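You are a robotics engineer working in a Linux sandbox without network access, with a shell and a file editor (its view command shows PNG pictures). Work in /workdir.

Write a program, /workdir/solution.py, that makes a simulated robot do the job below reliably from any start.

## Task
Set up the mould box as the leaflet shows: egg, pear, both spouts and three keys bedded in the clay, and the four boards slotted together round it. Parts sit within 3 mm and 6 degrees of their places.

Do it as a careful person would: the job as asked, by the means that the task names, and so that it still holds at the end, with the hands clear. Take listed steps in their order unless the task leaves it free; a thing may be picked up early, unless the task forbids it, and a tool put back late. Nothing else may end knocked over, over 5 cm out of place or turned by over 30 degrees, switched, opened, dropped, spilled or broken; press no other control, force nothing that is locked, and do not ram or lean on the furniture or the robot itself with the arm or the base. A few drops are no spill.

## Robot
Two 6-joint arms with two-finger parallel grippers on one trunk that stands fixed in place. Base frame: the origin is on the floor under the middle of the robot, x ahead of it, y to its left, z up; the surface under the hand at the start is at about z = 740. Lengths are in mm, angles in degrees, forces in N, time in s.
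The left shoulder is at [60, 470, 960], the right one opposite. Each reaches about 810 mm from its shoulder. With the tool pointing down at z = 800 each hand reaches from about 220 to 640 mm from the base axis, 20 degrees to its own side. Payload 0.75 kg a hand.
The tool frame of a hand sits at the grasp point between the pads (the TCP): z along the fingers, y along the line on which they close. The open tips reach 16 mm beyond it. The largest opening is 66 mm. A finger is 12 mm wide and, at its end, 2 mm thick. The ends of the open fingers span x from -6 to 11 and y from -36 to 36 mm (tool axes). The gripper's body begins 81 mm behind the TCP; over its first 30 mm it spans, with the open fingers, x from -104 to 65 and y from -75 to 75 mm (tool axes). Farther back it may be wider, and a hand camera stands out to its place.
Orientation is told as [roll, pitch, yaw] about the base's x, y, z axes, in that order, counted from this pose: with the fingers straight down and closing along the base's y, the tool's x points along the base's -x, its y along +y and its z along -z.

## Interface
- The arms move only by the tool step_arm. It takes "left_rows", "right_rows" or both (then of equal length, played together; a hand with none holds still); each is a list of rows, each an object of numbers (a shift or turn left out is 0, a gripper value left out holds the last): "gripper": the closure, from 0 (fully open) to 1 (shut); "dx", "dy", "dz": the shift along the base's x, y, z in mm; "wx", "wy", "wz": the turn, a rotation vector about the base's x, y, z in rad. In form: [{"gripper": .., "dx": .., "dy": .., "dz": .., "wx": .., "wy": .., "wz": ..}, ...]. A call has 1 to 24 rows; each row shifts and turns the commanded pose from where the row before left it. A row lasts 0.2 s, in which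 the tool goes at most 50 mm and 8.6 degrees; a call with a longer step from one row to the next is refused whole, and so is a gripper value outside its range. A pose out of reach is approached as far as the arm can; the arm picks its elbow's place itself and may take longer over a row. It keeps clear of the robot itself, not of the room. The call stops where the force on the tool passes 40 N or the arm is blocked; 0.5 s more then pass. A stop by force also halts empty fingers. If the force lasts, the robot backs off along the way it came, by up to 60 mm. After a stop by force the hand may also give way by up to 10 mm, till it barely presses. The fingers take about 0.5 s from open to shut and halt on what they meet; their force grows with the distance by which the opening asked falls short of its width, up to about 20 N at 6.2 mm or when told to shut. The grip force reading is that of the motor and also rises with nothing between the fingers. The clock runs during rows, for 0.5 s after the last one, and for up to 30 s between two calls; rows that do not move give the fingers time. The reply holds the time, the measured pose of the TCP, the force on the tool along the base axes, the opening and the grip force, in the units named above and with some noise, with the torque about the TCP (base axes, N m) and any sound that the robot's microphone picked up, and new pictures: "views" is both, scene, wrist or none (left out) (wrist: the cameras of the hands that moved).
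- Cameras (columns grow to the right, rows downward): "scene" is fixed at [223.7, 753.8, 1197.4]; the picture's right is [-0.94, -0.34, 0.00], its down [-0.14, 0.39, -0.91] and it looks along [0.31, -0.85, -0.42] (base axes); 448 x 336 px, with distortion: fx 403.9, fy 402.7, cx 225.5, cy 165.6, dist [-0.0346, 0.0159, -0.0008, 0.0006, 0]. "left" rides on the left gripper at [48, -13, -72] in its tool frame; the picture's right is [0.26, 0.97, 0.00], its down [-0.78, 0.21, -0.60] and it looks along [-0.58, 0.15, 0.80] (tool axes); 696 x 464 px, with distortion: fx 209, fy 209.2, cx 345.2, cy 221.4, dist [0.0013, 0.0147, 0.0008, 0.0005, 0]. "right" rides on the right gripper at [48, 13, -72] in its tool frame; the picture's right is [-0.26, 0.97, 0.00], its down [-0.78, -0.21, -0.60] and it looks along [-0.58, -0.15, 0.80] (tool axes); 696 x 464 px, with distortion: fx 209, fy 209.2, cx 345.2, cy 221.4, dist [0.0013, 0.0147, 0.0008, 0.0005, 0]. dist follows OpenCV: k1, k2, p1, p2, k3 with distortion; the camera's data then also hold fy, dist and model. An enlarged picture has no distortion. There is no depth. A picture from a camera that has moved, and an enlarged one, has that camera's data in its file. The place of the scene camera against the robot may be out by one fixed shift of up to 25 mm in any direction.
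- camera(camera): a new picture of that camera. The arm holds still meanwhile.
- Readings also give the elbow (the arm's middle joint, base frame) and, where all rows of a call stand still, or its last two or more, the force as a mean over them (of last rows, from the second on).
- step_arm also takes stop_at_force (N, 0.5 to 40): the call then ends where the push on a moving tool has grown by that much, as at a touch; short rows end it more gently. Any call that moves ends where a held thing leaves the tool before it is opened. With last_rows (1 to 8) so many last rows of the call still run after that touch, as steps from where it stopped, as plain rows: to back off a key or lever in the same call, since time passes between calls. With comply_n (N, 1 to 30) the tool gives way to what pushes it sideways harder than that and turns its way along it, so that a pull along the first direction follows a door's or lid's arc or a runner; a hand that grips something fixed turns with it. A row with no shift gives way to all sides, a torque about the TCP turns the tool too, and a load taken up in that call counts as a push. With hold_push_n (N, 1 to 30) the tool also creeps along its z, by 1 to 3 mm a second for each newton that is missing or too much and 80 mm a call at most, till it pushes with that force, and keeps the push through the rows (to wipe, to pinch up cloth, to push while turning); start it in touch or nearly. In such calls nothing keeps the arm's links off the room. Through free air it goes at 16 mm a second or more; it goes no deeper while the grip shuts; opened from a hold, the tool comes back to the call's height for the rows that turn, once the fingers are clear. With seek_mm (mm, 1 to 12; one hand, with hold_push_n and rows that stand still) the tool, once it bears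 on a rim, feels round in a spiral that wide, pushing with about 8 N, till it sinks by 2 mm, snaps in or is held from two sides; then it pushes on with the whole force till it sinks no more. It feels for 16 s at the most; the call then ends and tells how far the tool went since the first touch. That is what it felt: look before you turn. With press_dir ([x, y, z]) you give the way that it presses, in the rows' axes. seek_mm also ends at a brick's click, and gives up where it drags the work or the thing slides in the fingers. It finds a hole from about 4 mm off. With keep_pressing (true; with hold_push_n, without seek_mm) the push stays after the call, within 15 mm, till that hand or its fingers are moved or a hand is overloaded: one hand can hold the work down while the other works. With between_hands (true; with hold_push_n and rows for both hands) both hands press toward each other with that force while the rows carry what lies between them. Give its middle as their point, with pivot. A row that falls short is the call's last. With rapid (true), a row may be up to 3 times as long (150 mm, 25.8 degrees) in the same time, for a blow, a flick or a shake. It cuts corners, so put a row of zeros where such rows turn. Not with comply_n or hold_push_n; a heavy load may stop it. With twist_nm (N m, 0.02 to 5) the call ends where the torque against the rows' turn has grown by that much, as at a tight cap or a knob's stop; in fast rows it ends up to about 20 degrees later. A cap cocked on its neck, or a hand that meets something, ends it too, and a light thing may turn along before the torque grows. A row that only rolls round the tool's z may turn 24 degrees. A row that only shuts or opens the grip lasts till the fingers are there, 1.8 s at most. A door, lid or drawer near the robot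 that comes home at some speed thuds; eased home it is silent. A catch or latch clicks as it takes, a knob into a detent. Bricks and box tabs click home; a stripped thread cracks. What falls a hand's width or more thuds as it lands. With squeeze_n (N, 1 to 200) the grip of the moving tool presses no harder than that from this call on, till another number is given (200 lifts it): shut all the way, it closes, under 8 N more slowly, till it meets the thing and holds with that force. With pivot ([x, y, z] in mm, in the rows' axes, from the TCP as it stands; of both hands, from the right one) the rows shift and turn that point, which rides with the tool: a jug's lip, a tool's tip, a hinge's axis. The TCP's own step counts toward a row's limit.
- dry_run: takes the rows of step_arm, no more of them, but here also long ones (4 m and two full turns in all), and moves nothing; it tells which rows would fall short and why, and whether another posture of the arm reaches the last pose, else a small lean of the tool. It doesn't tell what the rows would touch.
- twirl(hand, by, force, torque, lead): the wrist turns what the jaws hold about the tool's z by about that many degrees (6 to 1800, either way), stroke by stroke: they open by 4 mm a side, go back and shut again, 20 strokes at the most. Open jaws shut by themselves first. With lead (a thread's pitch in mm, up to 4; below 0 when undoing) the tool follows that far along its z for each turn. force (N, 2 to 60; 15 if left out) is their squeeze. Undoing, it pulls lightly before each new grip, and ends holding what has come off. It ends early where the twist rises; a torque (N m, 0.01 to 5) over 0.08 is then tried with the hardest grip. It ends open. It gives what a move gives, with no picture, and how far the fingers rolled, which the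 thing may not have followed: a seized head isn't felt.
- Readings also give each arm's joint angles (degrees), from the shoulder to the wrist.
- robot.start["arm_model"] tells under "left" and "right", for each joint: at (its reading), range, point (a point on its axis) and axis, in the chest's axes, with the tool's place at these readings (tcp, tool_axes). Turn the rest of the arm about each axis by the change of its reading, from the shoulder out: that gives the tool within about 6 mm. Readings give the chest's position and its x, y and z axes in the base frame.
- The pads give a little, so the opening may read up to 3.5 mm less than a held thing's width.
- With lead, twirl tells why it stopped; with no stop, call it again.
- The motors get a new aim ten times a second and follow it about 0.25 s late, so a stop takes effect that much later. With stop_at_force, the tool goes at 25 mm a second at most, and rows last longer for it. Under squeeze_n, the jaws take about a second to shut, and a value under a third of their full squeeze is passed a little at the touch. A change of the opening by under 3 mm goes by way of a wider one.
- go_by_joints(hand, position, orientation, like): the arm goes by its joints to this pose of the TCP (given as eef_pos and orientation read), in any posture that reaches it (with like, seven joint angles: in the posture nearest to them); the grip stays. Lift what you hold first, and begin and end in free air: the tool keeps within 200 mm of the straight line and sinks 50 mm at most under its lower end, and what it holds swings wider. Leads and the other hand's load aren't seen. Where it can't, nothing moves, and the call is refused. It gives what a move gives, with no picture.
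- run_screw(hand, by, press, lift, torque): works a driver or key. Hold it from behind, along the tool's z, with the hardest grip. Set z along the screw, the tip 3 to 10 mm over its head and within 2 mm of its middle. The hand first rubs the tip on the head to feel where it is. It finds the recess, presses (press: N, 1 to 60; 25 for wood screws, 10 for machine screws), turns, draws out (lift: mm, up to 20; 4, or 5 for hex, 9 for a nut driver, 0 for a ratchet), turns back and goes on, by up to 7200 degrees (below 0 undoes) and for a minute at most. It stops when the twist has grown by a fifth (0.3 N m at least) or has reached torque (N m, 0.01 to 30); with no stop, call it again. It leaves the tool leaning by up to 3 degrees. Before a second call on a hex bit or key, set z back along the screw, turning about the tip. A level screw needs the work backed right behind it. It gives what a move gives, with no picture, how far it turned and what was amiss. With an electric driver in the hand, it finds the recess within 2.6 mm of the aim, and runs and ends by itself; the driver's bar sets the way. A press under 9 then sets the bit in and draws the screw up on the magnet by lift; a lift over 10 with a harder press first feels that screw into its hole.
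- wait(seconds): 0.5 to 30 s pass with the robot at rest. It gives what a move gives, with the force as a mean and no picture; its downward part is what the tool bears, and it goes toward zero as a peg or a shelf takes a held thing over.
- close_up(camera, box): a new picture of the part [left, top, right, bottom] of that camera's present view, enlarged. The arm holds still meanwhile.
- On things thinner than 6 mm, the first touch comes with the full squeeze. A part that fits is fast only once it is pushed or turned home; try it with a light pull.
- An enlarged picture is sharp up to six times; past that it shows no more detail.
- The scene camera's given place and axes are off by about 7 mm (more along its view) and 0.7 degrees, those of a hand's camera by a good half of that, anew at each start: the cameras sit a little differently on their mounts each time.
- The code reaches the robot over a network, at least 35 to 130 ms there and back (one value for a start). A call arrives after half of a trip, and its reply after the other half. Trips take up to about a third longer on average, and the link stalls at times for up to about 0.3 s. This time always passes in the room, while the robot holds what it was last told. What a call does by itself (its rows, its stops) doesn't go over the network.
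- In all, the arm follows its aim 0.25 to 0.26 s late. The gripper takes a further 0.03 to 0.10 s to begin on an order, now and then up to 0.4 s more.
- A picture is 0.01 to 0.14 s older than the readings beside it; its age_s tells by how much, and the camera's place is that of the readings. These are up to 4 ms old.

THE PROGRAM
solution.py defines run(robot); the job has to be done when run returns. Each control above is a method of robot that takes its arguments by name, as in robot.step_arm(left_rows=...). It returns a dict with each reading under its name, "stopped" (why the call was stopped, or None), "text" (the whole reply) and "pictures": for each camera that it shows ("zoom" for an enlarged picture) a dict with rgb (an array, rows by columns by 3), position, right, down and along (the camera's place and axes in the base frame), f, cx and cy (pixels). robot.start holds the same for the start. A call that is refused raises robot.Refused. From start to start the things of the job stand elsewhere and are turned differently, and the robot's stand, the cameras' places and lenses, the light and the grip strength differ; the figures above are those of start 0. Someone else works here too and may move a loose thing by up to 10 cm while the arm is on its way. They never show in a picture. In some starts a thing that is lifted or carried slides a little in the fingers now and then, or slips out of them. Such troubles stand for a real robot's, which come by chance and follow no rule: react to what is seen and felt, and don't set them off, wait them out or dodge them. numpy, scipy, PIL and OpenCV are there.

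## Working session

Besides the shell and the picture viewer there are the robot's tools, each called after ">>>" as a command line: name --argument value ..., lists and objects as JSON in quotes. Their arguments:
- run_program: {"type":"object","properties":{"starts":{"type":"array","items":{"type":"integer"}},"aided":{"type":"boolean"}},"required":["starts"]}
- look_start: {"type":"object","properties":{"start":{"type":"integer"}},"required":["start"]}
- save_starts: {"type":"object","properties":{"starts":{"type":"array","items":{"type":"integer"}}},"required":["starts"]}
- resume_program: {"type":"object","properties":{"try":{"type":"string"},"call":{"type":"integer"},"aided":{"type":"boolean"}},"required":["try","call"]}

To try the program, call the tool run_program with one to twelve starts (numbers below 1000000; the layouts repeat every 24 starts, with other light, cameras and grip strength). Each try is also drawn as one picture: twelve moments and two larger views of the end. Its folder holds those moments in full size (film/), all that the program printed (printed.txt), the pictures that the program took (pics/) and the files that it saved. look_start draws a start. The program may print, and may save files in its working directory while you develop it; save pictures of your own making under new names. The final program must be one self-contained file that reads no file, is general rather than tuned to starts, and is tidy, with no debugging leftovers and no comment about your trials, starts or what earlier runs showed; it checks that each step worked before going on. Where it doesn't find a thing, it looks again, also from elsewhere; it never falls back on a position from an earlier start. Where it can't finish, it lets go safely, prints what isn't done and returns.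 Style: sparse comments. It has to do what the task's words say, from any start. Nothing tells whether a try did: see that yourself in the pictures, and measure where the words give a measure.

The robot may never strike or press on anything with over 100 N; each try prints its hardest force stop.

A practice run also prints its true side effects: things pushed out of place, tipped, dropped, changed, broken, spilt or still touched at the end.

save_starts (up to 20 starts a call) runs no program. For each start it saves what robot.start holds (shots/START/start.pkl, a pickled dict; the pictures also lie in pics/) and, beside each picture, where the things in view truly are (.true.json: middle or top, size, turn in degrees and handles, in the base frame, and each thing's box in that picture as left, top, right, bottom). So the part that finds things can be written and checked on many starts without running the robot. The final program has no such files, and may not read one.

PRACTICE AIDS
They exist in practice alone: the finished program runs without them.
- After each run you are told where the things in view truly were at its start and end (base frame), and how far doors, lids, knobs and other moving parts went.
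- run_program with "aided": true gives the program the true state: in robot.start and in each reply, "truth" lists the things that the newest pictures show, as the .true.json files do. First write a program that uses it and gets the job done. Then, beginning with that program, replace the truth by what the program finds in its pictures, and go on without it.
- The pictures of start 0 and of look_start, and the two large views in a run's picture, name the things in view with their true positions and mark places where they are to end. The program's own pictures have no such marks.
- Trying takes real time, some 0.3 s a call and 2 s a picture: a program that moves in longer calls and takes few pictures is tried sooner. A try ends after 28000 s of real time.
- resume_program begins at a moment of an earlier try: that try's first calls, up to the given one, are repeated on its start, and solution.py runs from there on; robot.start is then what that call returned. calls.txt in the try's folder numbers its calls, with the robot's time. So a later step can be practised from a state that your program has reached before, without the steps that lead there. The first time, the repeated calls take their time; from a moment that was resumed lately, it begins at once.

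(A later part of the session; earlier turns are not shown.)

```bash
cd /workdir; ls dev; wc -l dev/p*.py solution.py; cat dev/x_inject.py dev/x_dropb.py
```

```text
an_fine.py
an_fric.py
an_fric2.py
an_fric3.py
an_lag.py
an_moves.py
an_noise.py
base0.py
build.py
cal.py
clay_med.npy
e1.py
ed.py
expA.py
exp_cal.py
exp_grip.py
exp_rep.py
exp_survey.py
gripview.py
harness.py
kin0.py
lay.py
lay2.py
lib.py
mfits.pkl
mfits2.pkl
mfits3.pkl
off.py
p1_math.py
p2_shapes.py
p2a_colour.py
p3_fit.py
p4_things.py
p5_plan.py
p6_arm.py
p7_find.py
p8_world.py
p9_job.py
pfits.pkl
plot.py
plotlay.py
t_blob.py
t_board.py
t_built.py
t_built2.py
t_bundle.py
t_col.py
t_col2.py
t_dark.py
t_draw.py
t_draw2.py
t_far.py
t_find.py
t_finger.py
t_flat.py
t_hook.py
t_kin.py
t_kin2.py
t_map.py
t_mould.py
t_mould2.py
t_parts.py
t_plan.py
t_prof.py
t_prof2.py
t_pull.py
t_rack.py
t_rack2.py
t_sup.py
t_tool.py
x_all.py
x_boards.py
x_dropb.py
x_fric.py
x_inject.py
x_noise.py
x_seek.py
x_spout.py
x_survey.py
   137 dev/p1_math.py
   158 dev/p2_shapes.py
    41 dev/p2a_colour.py
   161 dev/p3_fit.py
   168 dev/p4_things.py
   146 dev/p5_plan.py
   229 dev/p6_arm.py
   193 dev/p7_find.py
   406 dev/p8_world.py
   530 dev/p9_job.py
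    20 dev/plot.py
    18 dev/plotlay.py
  2340 solution.py
  4547 total

INJECT = {"left": 0, "seen": set()}
def arm_inject(kinds):
    _pick, _follow = Job.pick, Arm.follow
    def pick(self, arm, thing, T):
        _pick(self, arm, thing, T)
        key = next(i for i in range(11) if PLACES[i][0] == thing.kind and not self.occupant(i))
        if thing.kind in kinds and key not in INJECT["seen"]:
            INJECT["seen"].add(key); INJECT["arm"] = arm
    def follow(self, path, **k):
        if INJECT.get("arm") is self and self.held and len(path) > 5:
            INJECT["arm"] = None
            rng = np.random.default_rng(int(abs(self.q).sum() * 1e6))
            part = path[:max(2, int(len(path) * min(rng.uniform(0.15, 1.15), 1)))]
            _follow(self, part, hold=0)
            log("INJECT drop", self.held.kind, "at", self.held.pose[:3, 3], "from mould", len(part), len(path))
            self.grip(self.gap + 14); self.send([{"dx": 0.0}] * 3); self.grip(0)
            COUNT[0] -= 1
            raise Trouble("injected")
        return _follow(self, path, **k)
    Job.pick, Arm.follow = pick, follow

def run(robot):
    job = begin(robot); arm_inject(BOARDS); COUNT[1] = 9
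    try:
        if not job.mould: job.take_stock(job.calibrate()); checkpoint(job, "a")
        job.attempt(job.draw_mould); log("mould now", six(job.mould.pose))
        for index in range(7, 11): job.persist(job.advance, index)
        print("DONE")
    except (Enough, Trouble) as e: print("enough:", e)
    finally: print(ROBOT.n, ROBOT.t); finish()
```

```bash
cd /workdir; cat dev/p9_job.py
```

```text
# --------------------------------------------------------------------- the job

REGRASP = 5.0
BEDDED = sum(STOCK[kind] for kind in PARTS)
# The way down into a place, as (outward, up) from it and the lower edge's outward swing.
# A long board feels its way along the clay; a short one swings past the clay's edge.
DESCENT = {"key": [(0, 14, 0), (0, -1, 0)],
           "long": [(3.5, 50, 0), (3.5, 22, 0), (-2.8, 20.5, 0), (-2.2, 11, 0), (-0.3, 6, 0), (0, 0, 0)],
           "short": [(0.3, 88, 0), (0.3, 44, 0), (0.5, 35, 0), (0.8, 32, 3), (0.8, 22, 3), (0.5, 14, 0), (0.3, -1, 0)]}
# How far the mould or the rack may be drawn nearer and how much askew, and what speaks against it.
DRAWS = [(0, 0, 0)] + [(distance, turn * DEG, cost + 2 * bool(turn)) for distance, cost in ((38, 4), (80, 9), (120, 12)) for turn in (0, -20, 20)]


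class Job(World):

    # Planning

    def spots(self, kind):
        """Poses on free table in which a thing can be left for a new grip."""
        free = self.free.copy()
        for shape, pose in self.bodies():
            free &= shape.distance(apply(inv(pose), np.dstack([GRID, np.full(free.shape, TABLE + 10)]))) > 6
        room = cv2.distanceTransform(np.uint8(free), cv2.DIST_L2, 5) * CELL
        if kind in BOARDS:
            rests = ([(flat(0, 0, yaw * DEG, HIGH / 2), 22) for yaw in range(0, 180, 30)]
                     + [(frame(THICK / 2 * Z, rot(Z * yaw * DEG) @ LYING), 56) for yaw in range(0, 360, 90)])
        else:
            rests = [(resting(height * Z, toward * DEG, rise), PARTS[kind].size + 22)
                     for height, rise in RESTS[kind] for toward in range(0, 1 if rise > 1 else 360, 30)]
        poses = []
        for rest, needed in rests:
            steps = np.outer(np.linspace(-90, 90, 7) * (kind in BOARDS), rest[:2, 0] / CELL).round().astype(int)
            cramped = np.min([np.roll(room, step, (0, 1)) for step in steps], 0) < needed
            for wanted in ((330, 0), (400, -220), (400, 220)):
                cost = norm(GRID - wanted) + 1e4 * cramped
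                if cost.min() < 200:
                    poses.append(shifted(rest, np.r_[GRID[np.unravel_index(cost.argmin(), cost.shape)], TABLE]))
        return poses

    def stations(self, index, aside):
        """Where a thing may go next, its place first: the poses, each grasp's cost there, and the cost from there on."""
        kind, place = PLACES[index]
        bodies = self.bodies(self.occupant(index))
        poses = [self.mould.pose @ place] + (self.spots(kind) if aside else [])
        table = np.array([np.concatenate([rate_grasps(arm.hand, kind, pose, bodies, True)[0] for arm in self.arms]) for pose in poses])
        table[0] += 99 * np.tile(by_tab(kind, grasps(kind)[0]), 2)
        legs = (table[:, None] + table).min(-1) + REGRASP
        onward = np.r_[0, legs[1:, 0]]
        onward[1:] = (legs + onward)[1:].min(1)
        return poses, table, onward

    def plan(self, index):
        """The hand, the thing and the tool's frame to take it with, and the stations for its way."""
        kind = PLACES[index][0]
        things = [self.occupant(index)] if self.occupant(index) else [t for t in self.things if t.kind == kind and t.place is None]
        if not things:
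            raise Trouble(f"no {kind} was found")
        picks = [[rate_grasps(arm.hand, kind, thing.pose, self.bodies(thing), False) for arm in self.arms] for thing in things]
        costs, frames = (np.array([np.concatenate([rated[k] for rated in pick]) for pick in picks]) for k in (0, 1))
        for T in self.tried:
            alike = (frames[..., :3, :3] * T[:3, :3]).sum((-1, -2)) - 3
            costs += 4 * np.exp(4 * alike) * (norm(frames[..., :3, 3] - T[:3, 3]) < 30)
        for aside in (False, True):
            stations = _, table, onward = self.stations(index, aside)
            total = costs + np.minimum((table + onward[:, None]).min(0), 90)
            if total.min() < REGRASP + 4:
                break
        if not np.isfinite(table[0].min()):
            raise Trouble(f"no hand can reach the {kind}'s place")
        if not np.isfinite(total.min()):
            for thing in things:
                self.forget(thing)
            raise Trouble(f"no hand can take the {kind}")
        which, grasp = np.unravel_index(total.argmin(), total.shape)
        self.detail = total.min()
        return self.arms[2 * grasp // total.shape[1]], things[which], frames[which, grasp], stations

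    def delivery(self, arm, poses, onward):
        """For the grip as it is: the best station's cost and number, the thing's turn there and how much higher to let go."""
        kind = arm.held.kind
        frames = np.reshape(poses, (-1, 1, 4, 4)) @ turns(kind, 4) @ arm.grasp
        cost, raised = rate(arm.hand, kind, frames, self.bodies(), True)
        cost = cost + onward[:, None] + 0.15 * abs(inverse(arm.hand, frames)[0] - arm.goal).max(-1)
        if not np.isfinite(cost).any():
            raise Trouble(f"the {kind} can't be put down as it is held")
        station, turn = np.unravel_index(cost.argmin(), cost.shape)
        return station, turns(kind, 4)[turn], raised[station, turn]

    # Handling

    def holds(self, arm):
        width = PINCH[arm.held.kind][1]
        return 0.55 * width - 1 < arm.gap < 1.3 * width + 6

    def check_grip(self, arm):
        if not self.holds(arm):
            raise Trouble(f"the {arm.held.kind} is not in the hand")

    def reach(self, arm, T):
        arm.move(backed(T, 42))
        arm.arrive(backed(T, 30), T[:3, 2], 1.6)
        arm.move(T, step=5)

    def close_in(self, arm, thing, T):
        """Bring the open fingers round a thing, after a new look at it."""
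        kind, grasp = thing.kind, inv(thing.pose) @ T
        self.go(arm, backed(T, 60), TAB + 5 if by_tab(kind, grasp) else PINCH[kind][1] + (24 if kind in BOARDS else 14))
        self.refit(arm, thing)
        if stride(thing.pose @ grasp, T, 15, 12 * DEG) > 1:
            raise Trouble(f"the {kind} has moved")
        self.reach(arm, thing.pose @ grasp)
        return thing.pose @ grasp

    def look_at_held(self, arm):
        return arm.look() if arm.held.kind in BOARDS else arm.look_at(apply(arm.pose, 10 * Z), arm.held.shape.size + 10)

    def pick(self, arm, thing, T):
        self.tried.append(T)
        T = self.close_in(arm, thing, T)
        grasp = inv(thing.pose) @ arm.pose @ frame((inv(arm.pose) @ T)[1, 3] * Y)
        arm.grip(0, 4)
        arm.held, arm.grasp, arm.taken = thing, grasp, grasp
        thing.place, thing.seated, thing.proven, thing.doubted = None, None, False, False
        self.check_grip(arm)
        arm.move(lifted(arm.pose, 30 if thing.kind in PARTS or thing.slot is not None else 45), step=4)
        self.check_grip(arm)
        self.filled, thing.slot = [slot for slot in self.filled if slot != thing.slot], None
        self.fit_held(arm, [self.look_at_held(arm)])
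        arm.taken = arm.grasp

    def withdraw(self, arm, wider):
        if wider:
            arm.grip(arm.gap + wider, 2)
        arm.follow(arm.straight(backed(arm.pose, 12), step=3) + [arm.joints(backed(arm.pose, back)) for back in (18, 26, 34)], hold=0)
        arm.move(backed(arm.target, 24), step=12, gap=OPEN)

    def release(self, arm, place=None):
        thing = arm.held
        thing.pose, thing.place, arm.held = arm.pose @ inv(arm.grasp), place, None
        self.withdraw(arm, 4.5 if by_tab(thing.kind, arm.grasp) else 16 if thing.kind in BOARDS else 8)

    def lower(self, arm, stages, slack=4.8, along=0 * X):
        """Go down in short steps, keeping the place true `along`; false if the thing meets something before the end."""
        start, back = arm.target, 0 * X
        for stage in stages:
            count = int(stride(start, stage, 10, 1)) + 1
            for T in (blend(start, stage, (i + 1) / count) for i in range(count)):
                arm.move(shifted(T, back), step=2.5)
                lag = (arm.pose - T)[:3, 3]
                if lag[2] > 6.5:
                    return arm.pose[2, 3] - stages[-1][2, 3] < slack
                if T[2, 3] - stages[-1][2, 3] > 44 and lag[2] < 2.5:
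                    arm.learn()
                else:
                    back = back - 0.5 * (lag @ along) * along
            start = stage
        return lag[2] < slack

    def set_aside(self, arm, pose, raised):
        thing, standing = arm.held, abs(pose[2, 2]) > 0.9
        self.go(arm, lifted(pose @ arm.grasp, 25))
        self.check_grip(arm)
        with contextlib.suppress(Trouble):
            self.fit_held(arm, [self.look_at_held(arm)])
        T = lifted(pose @ arm.grasp, -2 if standing else raised)
        arm.arrive(lifted(T, 16), -Z, 1.6)
        self.lower(arm, [T])
        self.release(arm)
        thing.pose = frame([*thing.pose[:2, 3], pose[2, 3]], pose[:3, :3])

    def lay_down(self, arm):
        """Put a thing on free table as it comes, as low as the hand can."""
        thing, spots = arm.held, [pose[:3, 3] for pose in self.spots(arm.held.kind)]
        hand, load = np.r_[HOUSING_POINTS, finger_points(round(arm.gap) + 8)], apply(inv(arm.grasp), thing.shape.tips)
        frames = np.array([frame(at - R @ inv(arm.grasp)[:3, 3], R) for at in spots[::3] for R in attitudes()]).reshape(-1, 4, 4)
        frames = lifted(frames, -clearance(frames, np.r_[hand, with_margin(load, 0)], []))
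        cost = ((frames @ inv(arm.grasp))[:, 2, 3] / 2 + strain(arm.hand, frames) + strain(arm.hand, lifted(frames, 40))
                + 99 * (clearance(frames, np.r_[hand, with_margin(load, 0)], self.bodies(), 0) < 10))
        if not np.isfinite(cost).any():
            raise Trouble(f"there is no room to put the {thing.kind} down")
        T = frames[cost.argmin()]
        self.go(arm, lifted(T, 30))
        self.lower(arm, [T])
        self.release(arm)
        self.forget(thing)

    def aim_for(self, index, mould):
        """A place's pose; for a short board, that of the slots as they stand."""
        kind, place = PLACES[index]
        poses = [inv(self.mould.pose) @ t.pose for t in self.riders(self.mould) if t.kind == "long"]
        if kind == "short" and len(poses) == 2:
            side = np.sign(place[0, 3])
            ends = [apply(pose, (side * np.sign(pose[0, 0]) * SHORT_AT, 0, 20)) for pose in poses]
            ends = [np.r_[side * max(side * x, SHORT_AT - 0.8), y, place[2, 3]] for x, y, _ in ends]
            place = frame(np.mean(ends, 0), rot(Z * wrap(heading(ends[1] - ends[0]) - np.pi / 2, np.pi)) @ ACROSS)
        return mould @ place

    def insert(self, arm, index, turn, raised):
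        kind, place = PLACES[index]
        way = DESCENT.get(kind, [(0, raised + 10, 0), (0, -1, 0)])

        def tools(mould):
            goal, outward = self.aim_for(index, mould) @ turn, mould[:3, :3] @ unit(place[:3, 3] * [1, 1, 0])
            return [frame(goal[:3, 3] + out * outward + (max(up, raised - 1) if raised else up) * Z,
                          rot(np.cross(outward, Z) * swing * DEG) @ goal[:3, :3]) @ arm.grasp for out, up, swing in way]

        self.go(arm, lifted(tools(self.mould.pose)[0], 0 if kind == "short" else 8))
        failures, settled = 0, 0
        for _ in range(20):
            self.check_grip(arm)
            if failures or kind in BOARDS:
                self.watch(arm)
            view = arm.look()
            mould = self.sight_mould(view)
            self.fit_held(arm, [view if kind in BOARDS else self.look_at_held(arm)] + self.from_aside(arm, mould))
            hover, *stages = tools(shifted(mould, 1.3 * (failures > 1) * rot(2.4 * failures * Z)[0]))
            miss = (arm.pose @ inv(arm.grasp))[:3, 3] - (hover @ inv(arm.grasp))[:3, 3]
            self.detail = miss, stride(arm.pose, hover, np.inf, DEG)
            if norm(miss[:2]) > 15:
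                self.go(arm, lifted(hover, 8))
                continue
            if settled < 1 or settled < 4 and (norm(miss[:2]) > 1.4 or stride(arm.pose, hover, np.inf, (2 if kind in BOARDS else 3) * DEG) > 1):
                settled += 1
                arm.arrive(hover, -Z, 0.8, 6)
                if kind not in ("egg", "pear"):
                    continue
            if self.lower(arm, stages, 10 if kind in BOARDS else 7.8 if kind == "key" else 5.5, mould[:3, 0] * (kind == "long")):
                return self.release(arm, index)
            arm.move(hover, step=4)
            failures, settled = failures + 1, 0
            if failures == 7:
                break
        raise Trouble(f"the {kind} doesn't go into its place")

    # Sliding things

    def shove(self, point, way, distance, top, moving):
        """Push with the shut fingertips on an upright face, which they meet at the point and no more than `top` above it."""
        frames = np.tile(np.eye(4), (len(attitudes()), 1, 1))
        tips = (finger_points(0)[:, :3] - [PAD_X, 0, TIP]) @ attitudes().transpose(0, 2, 1)
        rise = -tips[..., 2].min(1)
        lead = np.where(tips[..., 2] + rise[:, None] < top, tips @ way, -np.inf).max(1)
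        frames[:, :3, :3] = attitudes()
        frames[:, :3, 3] = point - attitudes() @ [PAD_X, 0, TIP] + np.outer(rise, Z) - np.outer(lead, way)
        starts, ends = frame(-10 * way) @ frames, frame(distance * way) @ frames
        points = np.r_[HOUSING_POINTS, finger_points(0)]
        staying = [body for body in self.bodies() if not any(body[1] is thing.pose for thing in moving)]
        room = np.minimum(clearance(starts, points, self.bodies()), clearance(ends, points, staying))
        cost = beyond(lead, 0, 6) + beyond(np.arccos(-attitudes()[:, 2, 2]), 0, 35 * DEG) + np.where(room > -0.5, beyond(-room, -1, 1), np.inf)
        costs = np.array([cost + np.max([strain(arm.hand, T) for T in (lifted(starts, 50), starts, ends)], 0)
                          + 0.4 * abs(inverse(arm.hand, starts)[0] - arm.goal).max(1) for arm in self.arms])
        if not np.isfinite(costs.min()):
            raise Trouble("no hand can push there")
        which, best = np.unravel_index(costs.argmin(), costs.shape)
        arm = self.arms[which]
        self.go(arm, lifted(starts[best], 50), 0)
        arm.move(lifted(starts[best], 30))
        arm.arrive(lifted(starts[best], 20), -Z, 1.6)
        if not self.lower(arm, [starts[best]]):
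            raise Trouble("the fingers met something on their way down")
        arm.slide(ends[best])
        arm.move(shifted(arm.pose, 3 * Z - 8 * way), step=3, hold=0)
        arm.move(lifted(arm.target, 55), step=12)
        arm.grip(OPEN)
        return arm

    def drag(self, arm, base, shift, dip=0):
        """Draw the base along by what is between the fingers."""
        start = arm.pose
        arm.slide(shifted(start, shift), dip)
        moved = (arm.pose - start)[:3, 3] * [1, 1, 0]
        arm.trim = np.zeros(6)
        arm.move(arm.pose)
        self.relocate(base, shifted(base.pose, moved))

    def best_draw(self, base, way, burden):
        """The shift of the mould or the rack that eases the work most and meets least on its way."""
        moving = [base, *self.riders(base)]
        points = with_margin(np.concatenate([apply(t.pose, t.shape.edges[::4, :3]) for t in moving]), 0)
        staying = [body for body in self.bodies() if not any(body[1] is t.pose for t in moving)]
        best = np.inf, None
        for distance, turn, cost in DRAWS:
            shift = distance * rot(Z * turn) @ way
            for shape, pose in staying:
                room = clearance(np.array([frame(t * shift) for t in np.linspace(0, 1, 7)]), points, [(shape, pose)], 0)
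                cost += (room.min() < min(room[0] - 2, 8)) * (4 if isinstance(shape, Turned) else 30)
            if cost < best[0]:
                best = min(best, (cost + burden(shift), shift), key=lambda option: option[0])
            self.detail = log("draw", base.kind, distance, turn / DEG, cost, best[0])
        return best[1]

    def draw_mould(self):
        """Draw the mould nearer if its far side is hard to reach; true if it isn't."""
        def burden(shift):
            pose, taker, total = shifted(self.mould.pose, shift), self.arms[int(self.rack.pose[1, 3] < 0)], 0
            bodies = [(MOULD, pose), PLATFORM]
            for kind, place in PLACES[BEDDED:]:
                total += min(40, *(rate_grasps(arm.hand, kind, pose @ place, bodies, True)[0].min() + REGRASP * (arm is not taker)
                                   for arm in self.arms))
                bodies.append((BOARDS[kind], pose @ place))
            return total

        side = min((X, -X, Y, -Y), key=lambda side: self.mould.pose[0, :3] @ side)
        shift = self.best_draw(self.mould, self.mould.pose[:3, :3] @ side, burden)
        if not shift.any():
            return True
        holds, gap, cost = hooks(side)
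        frames = self.mould.pose @ holds
        cost = cost + beyond(np.arccos(-frames[:, 2, 2]), 0, 35 * DEG) + 99 * (clearance(frames, HOUSING_POINTS, self.bodies()) < 0)
        costs = np.array([cost + np.max([strain(arm.hand, frame(step) @ frames) for step in (0 * Z, 60 * Z, shift)], 0) for arm in self.arms])
        if not np.isfinite(costs.min()):
            raise Trouble("no hand can draw the mould")
        which, best = np.unravel_index(costs.argmin(), costs.shape)
        arm, goal = self.arms[which], self.mould.pose[:3, 3] + shift
        self.detail = log("hook", arm.hand, side, costs.min(), tool(frames[best]), six(holds[best]))
        self.go(arm, backed(frames[best], 60), gap)
        self.reach(arm, self.sight_mould(arm.look()) @ holds[best])
        self.drag(arm, self.mould, shift + 4 * unit(shift), 12)
        arm.move(shifted(arm.target, -3 * unit(shift)), hold=0)
        self.withdraw(arm, 0)
        self.sight_mould(arm.look())
        return norm(self.mould.pose[:3, 3] - goal) < 25

    def draw_rack(self):
        """Draw the rack nearer if a board in it is hard to reach; true if none is."""
        boards = self.riders(self.rack)

        def costs(board, shift):
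            others = [(t.shape, shifted(t.pose, shift)) for t in boards if t is not board] + [PLATFORM]
            rated = [rate_grasps(arm.hand, board.kind, shifted(board.pose, shift), others, False) for arm in self.arms]
            return [np.concatenate([part[k] for part in rated]) for k in (0, 1)]

        shift = self.best_draw(self.rack, self.rack.pose[:3, 1] * -np.sign(self.rack.pose[0, 1]),
                               lambda shift: sum(min(costs(board, shift)[0].min(), 40) for board in boards))
        if not shift.any():
            return True
        board = max(boards, key=lambda board: board.pose[:3, 3] @ shift)
        cost, frames = costs(board, 0 * X)
        cost = cost + costs(board, shift)[0] + (apply(inv(board.pose), frames[:, :3, 3])[:, 0] / 12)**2
        if not np.isfinite(cost.min()):
            return True
        arm = self.arms[2 * cost.argmin() // len(cost)]
        self.close_in(arm, board, frames[cost.argmin()])
        arm.grip(0, 4)
        self.drag(arm, self.rack, shift)
        self.withdraw(arm, 7)
        self.refit(arm, board)

    def restore_rack(self):
        """Push the rack back if it was drawn far; true once it is near where it stood."""
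        rack, back = self.rack, (self.rack_home - self.rack.pose)[:3, 3]
        if norm(back) < 40:
            return True
        side = -Y * np.sign(rack.pose[:3, 1] @ back)
        way = -rack.pose[:3, :3] @ side
        self.shove(apply(rack.pose, 84.3 * side + 15 * Z), way, back @ way - 8, 12, [rack])
        self.relocate(rack, shifted(rack.pose, (back @ way - 8) * way))
        if not self.sight_rack(rack.pose):
            raise Trouble("the rack doesn't show clearly")

    # Checking

    def measure(self, arm, thing, wide, aside, mould):
        """The fit of a thing in its place, with the mould at this pose; the true place is preferred."""
        (kind, place), move = PLACES[thing.place], mould @ inv(self.mould.pose)
        guess = nearest_turn(kind, mould @ place, thing.pose)
        others = [(shape, lifted(move @ pose, -(shape is MOULD and kind in PARTS))) for shape, pose in self.bodies(thing)]
        if kind in BOARDS:
            views, sigma, rivals = [wide] + aside, [2, 1, 1.5, 0.02, 0.012, 0.01], [lifted(guess, 8)]
        else:
            views, sigma = [arm.look_at(guess[:3, 3], thing.shape.size + 18)] + aside, [2, 2, 1.5, 0.03, 0.03, 1e-3]
            rivals = [guess @ frame(out * Z) for out in ((5, 10) if kind == "spout" else (5,))]
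        fit = best_fit(views, thing.shape, [guess], sigma, 6, others)
        if fit.support < 0.88:
            rival = best_fit(views, thing.shape, rivals + [move @ thing.pose], sigma, 6, others)
            fit = rival if rival.support > fit.support + 0.05 else fit
        self.detail = views
        return fit

    def inspect(self, arm, things):
        """Judge things that have been put in their places; in doubt they are left for another look."""
        wide = arm.look()
        mould = self.sight_mould(wide)
        aside = self.from_aside(arm, mould)
        for thing in things:
            (kind, place), fit = PLACES[thing.place], self.measure(arm, thing, wide, aside, mould)
            shift, turn = offset(Thing(kind, inv(mould) @ fit.pose), place)
            plan = shift[:2] * {"long": (1, 0.5), "short": (0.6, 0.8)}.get(kind, 1)
            error = max(norm(plan) / 2.6, abs(shift[2] - 0.6) / 2.5, turn / (6 * DEG))
            limit = 1.5 if thing.proven else 1.15 if thing.doubted else 1
            if fit.support > 0.5 and error < limit or thing.proven and fit.seen < 2 * thing.shape.size:
                thing.seated, thing.proven, thing.doubted = True, True, False
                along = np.clip(shift @ place[:3, 0], -2.5, 2.5) * (kind in BOARDS)
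                thing.pose = self.mould.pose @ place @ frame(along * X)
            elif not thing.doubted and (fit.support < 0.85 or error < 2):
                thing.seated, thing.doubted = None, True
            elif fit.support > 0.6:
                thing.seated, thing.proven, thing.doubted = False, False, False
                thing.pose = self.mould.pose @ inv(mould) @ fit.pose
            else:
                self.forget(thing)
            self.detail = self.detail_hook(thing, fit, self.detail, shift, turn)
        if self.lost:
            raise Trouble(f"the {self.lost[0].kind} is not in its place")

    def survey(self, things):
        self.inspect(self.face(apply(self.mould.pose, 40 * Z), 230), things)

    # The whole

    def advance(self, index):
        """One step toward filling a place; true once it is filled."""
        thing, (kind, place) = self.occupant(index), PLACES[index]
        while thing and thing.seated is None:
            self.survey([thing])
        if thing and thing.seated:
            self.tried = []
            return True
        if thing and kind == "spout":
            shift, turn = offset(thing, self.mould.pose @ place)
            x, y, z = shift @ self.mould.pose[:3, :3]
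            if abs(x) < 4 and y > 1 and z < 3 and turn < 15 * DEG:
                thing.seated = None
                point = apply(self.mould.pose, place[:3, 3] + [0, y + 13.6, 1.5])
                return self.inspect(self.shove(point, -self.mould.pose[:3, 1], y + 2.2, 11, [thing]), [thing])
        arm, thing, T, (poses, _, onward) = self.plan(index)
        self.pick(arm, thing, T)
        onward[0] = 99 * by_tab(kind, arm.grasp)
        station, turn, raised = self.delivery(arm, poses, onward)
        if station:
            self.set_aside(arm, poses[station] @ turn, raised)
        else:
            self.insert(arm, index, turn, raised)
            self.inspect(arm, [thing])

    def put_away(self, arm):
        """Free a hand that still has a thing."""
        thing = arm.held
        if not self.holds(arm):
            arm.held, thing.slot = None, None
            self.forget(thing)
            return
        if arm.pose[2, 3] < TABLE + (170 if thing.kind in BOARDS else 80):
            arm.follow(np.linspace(arm.goal, arm.raised(arm.goal, 50), 9)[1:])
        poses = self.spots(thing.kind)
        try:
            station, turn, raised = self.delivery(arm, poses, np.zeros(len(poses)))
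        except Trouble:
            return self.lay_down(arm)
        self.set_aside(arm, poses[station] @ turn, raised)

    def recover(self):
        for arm in self.arms:
            arm.unsure = True
            if arm.held:
                self.put_away(arm)
            if arm.pose[2, 3] < TABLE + 95:
                arm.grip(arm.gap + 6)
                arm.follow(np.linspace(arm.goal, arm.raised(arm.goal, 50), 9)[1:])

    def regroup(self):
        self.recover()
        self.take_stock()
        return True

    def persist(self, step, *arguments, tries=14):
        """Repeat a step till it tells that it is done, clearing up after each mishap."""
        trouble = None
        for _ in range(tries):
            try:
                if trouble:
                    self.regroup()
                    trouble = None
                if step(*arguments):
                    return
            except (Trouble, self.robot.Refused) as error:
                trouble = error
                print(f"Trying again: {error}")
                self.detail = troubled(error)
        raise Trouble(trouble or "it would not come right")

    def complete(self, count):
        """Fill the first so many places, and see that all of them hold."""
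        for index in range(count):
            self.persist(self.advance, index)
        self.survey(self.riders(self.mould))
        while doubted := [thing for thing in self.riders(self.mould) if thing.seated is None]:
            self.survey(doubted)
        return all(self.occupant(index) and self.occupant(index).seated for index in range(count))

    def attempt(self, step):
        """A step that only eases the work or tidies up, so the job goes on without it."""
        try:
            self.persist(step, tries=3)
        except Trouble as error:
            print(f"Left as it is: {error}")
            self.persist(self.regroup, tries=2)

    def work(self):
        if not self.mould:
            self.take_stock(self.calibrate())
            self.detail = checkpoint(self, "a")
        if not self.riders(self.mould):
            self.attempt(self.draw_mould)
        if not self.occupant(BEDDED):
            self.persist(self.complete, BEDDED, tries=4)
            self.detail = checkpoint(self, "b")
            self.attempt(self.draw_rack)
        self.persist(self.complete, len(PLACES), tries=4)
        self.detail = checkpoint(self, "z")
        self.attempt(self.restore_rack)

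    def stand_down(self):
        """Put down what is still held, and take the hands away."""
        for step in (self.recover, self.recover, *[functools.partial(self.park, arm) for arm in self.arms]):
            with contextlib.suppress(Trouble, self.robot.Refused):
                step()


def run(robot):
    job = Job(robot)
    try:
        job.work()
    except (Trouble, robot.Refused) as error:
        print(f"Giving up: {error}")
    job.stand_down()
    missing = [kind for index, (kind, _) in enumerate(PLACES) if not (job.occupant(index) and job.occupant(index).seated)]
    print(f"Not in place: {', '.join(missing)}" if missing else "The mould box is set up.")
```

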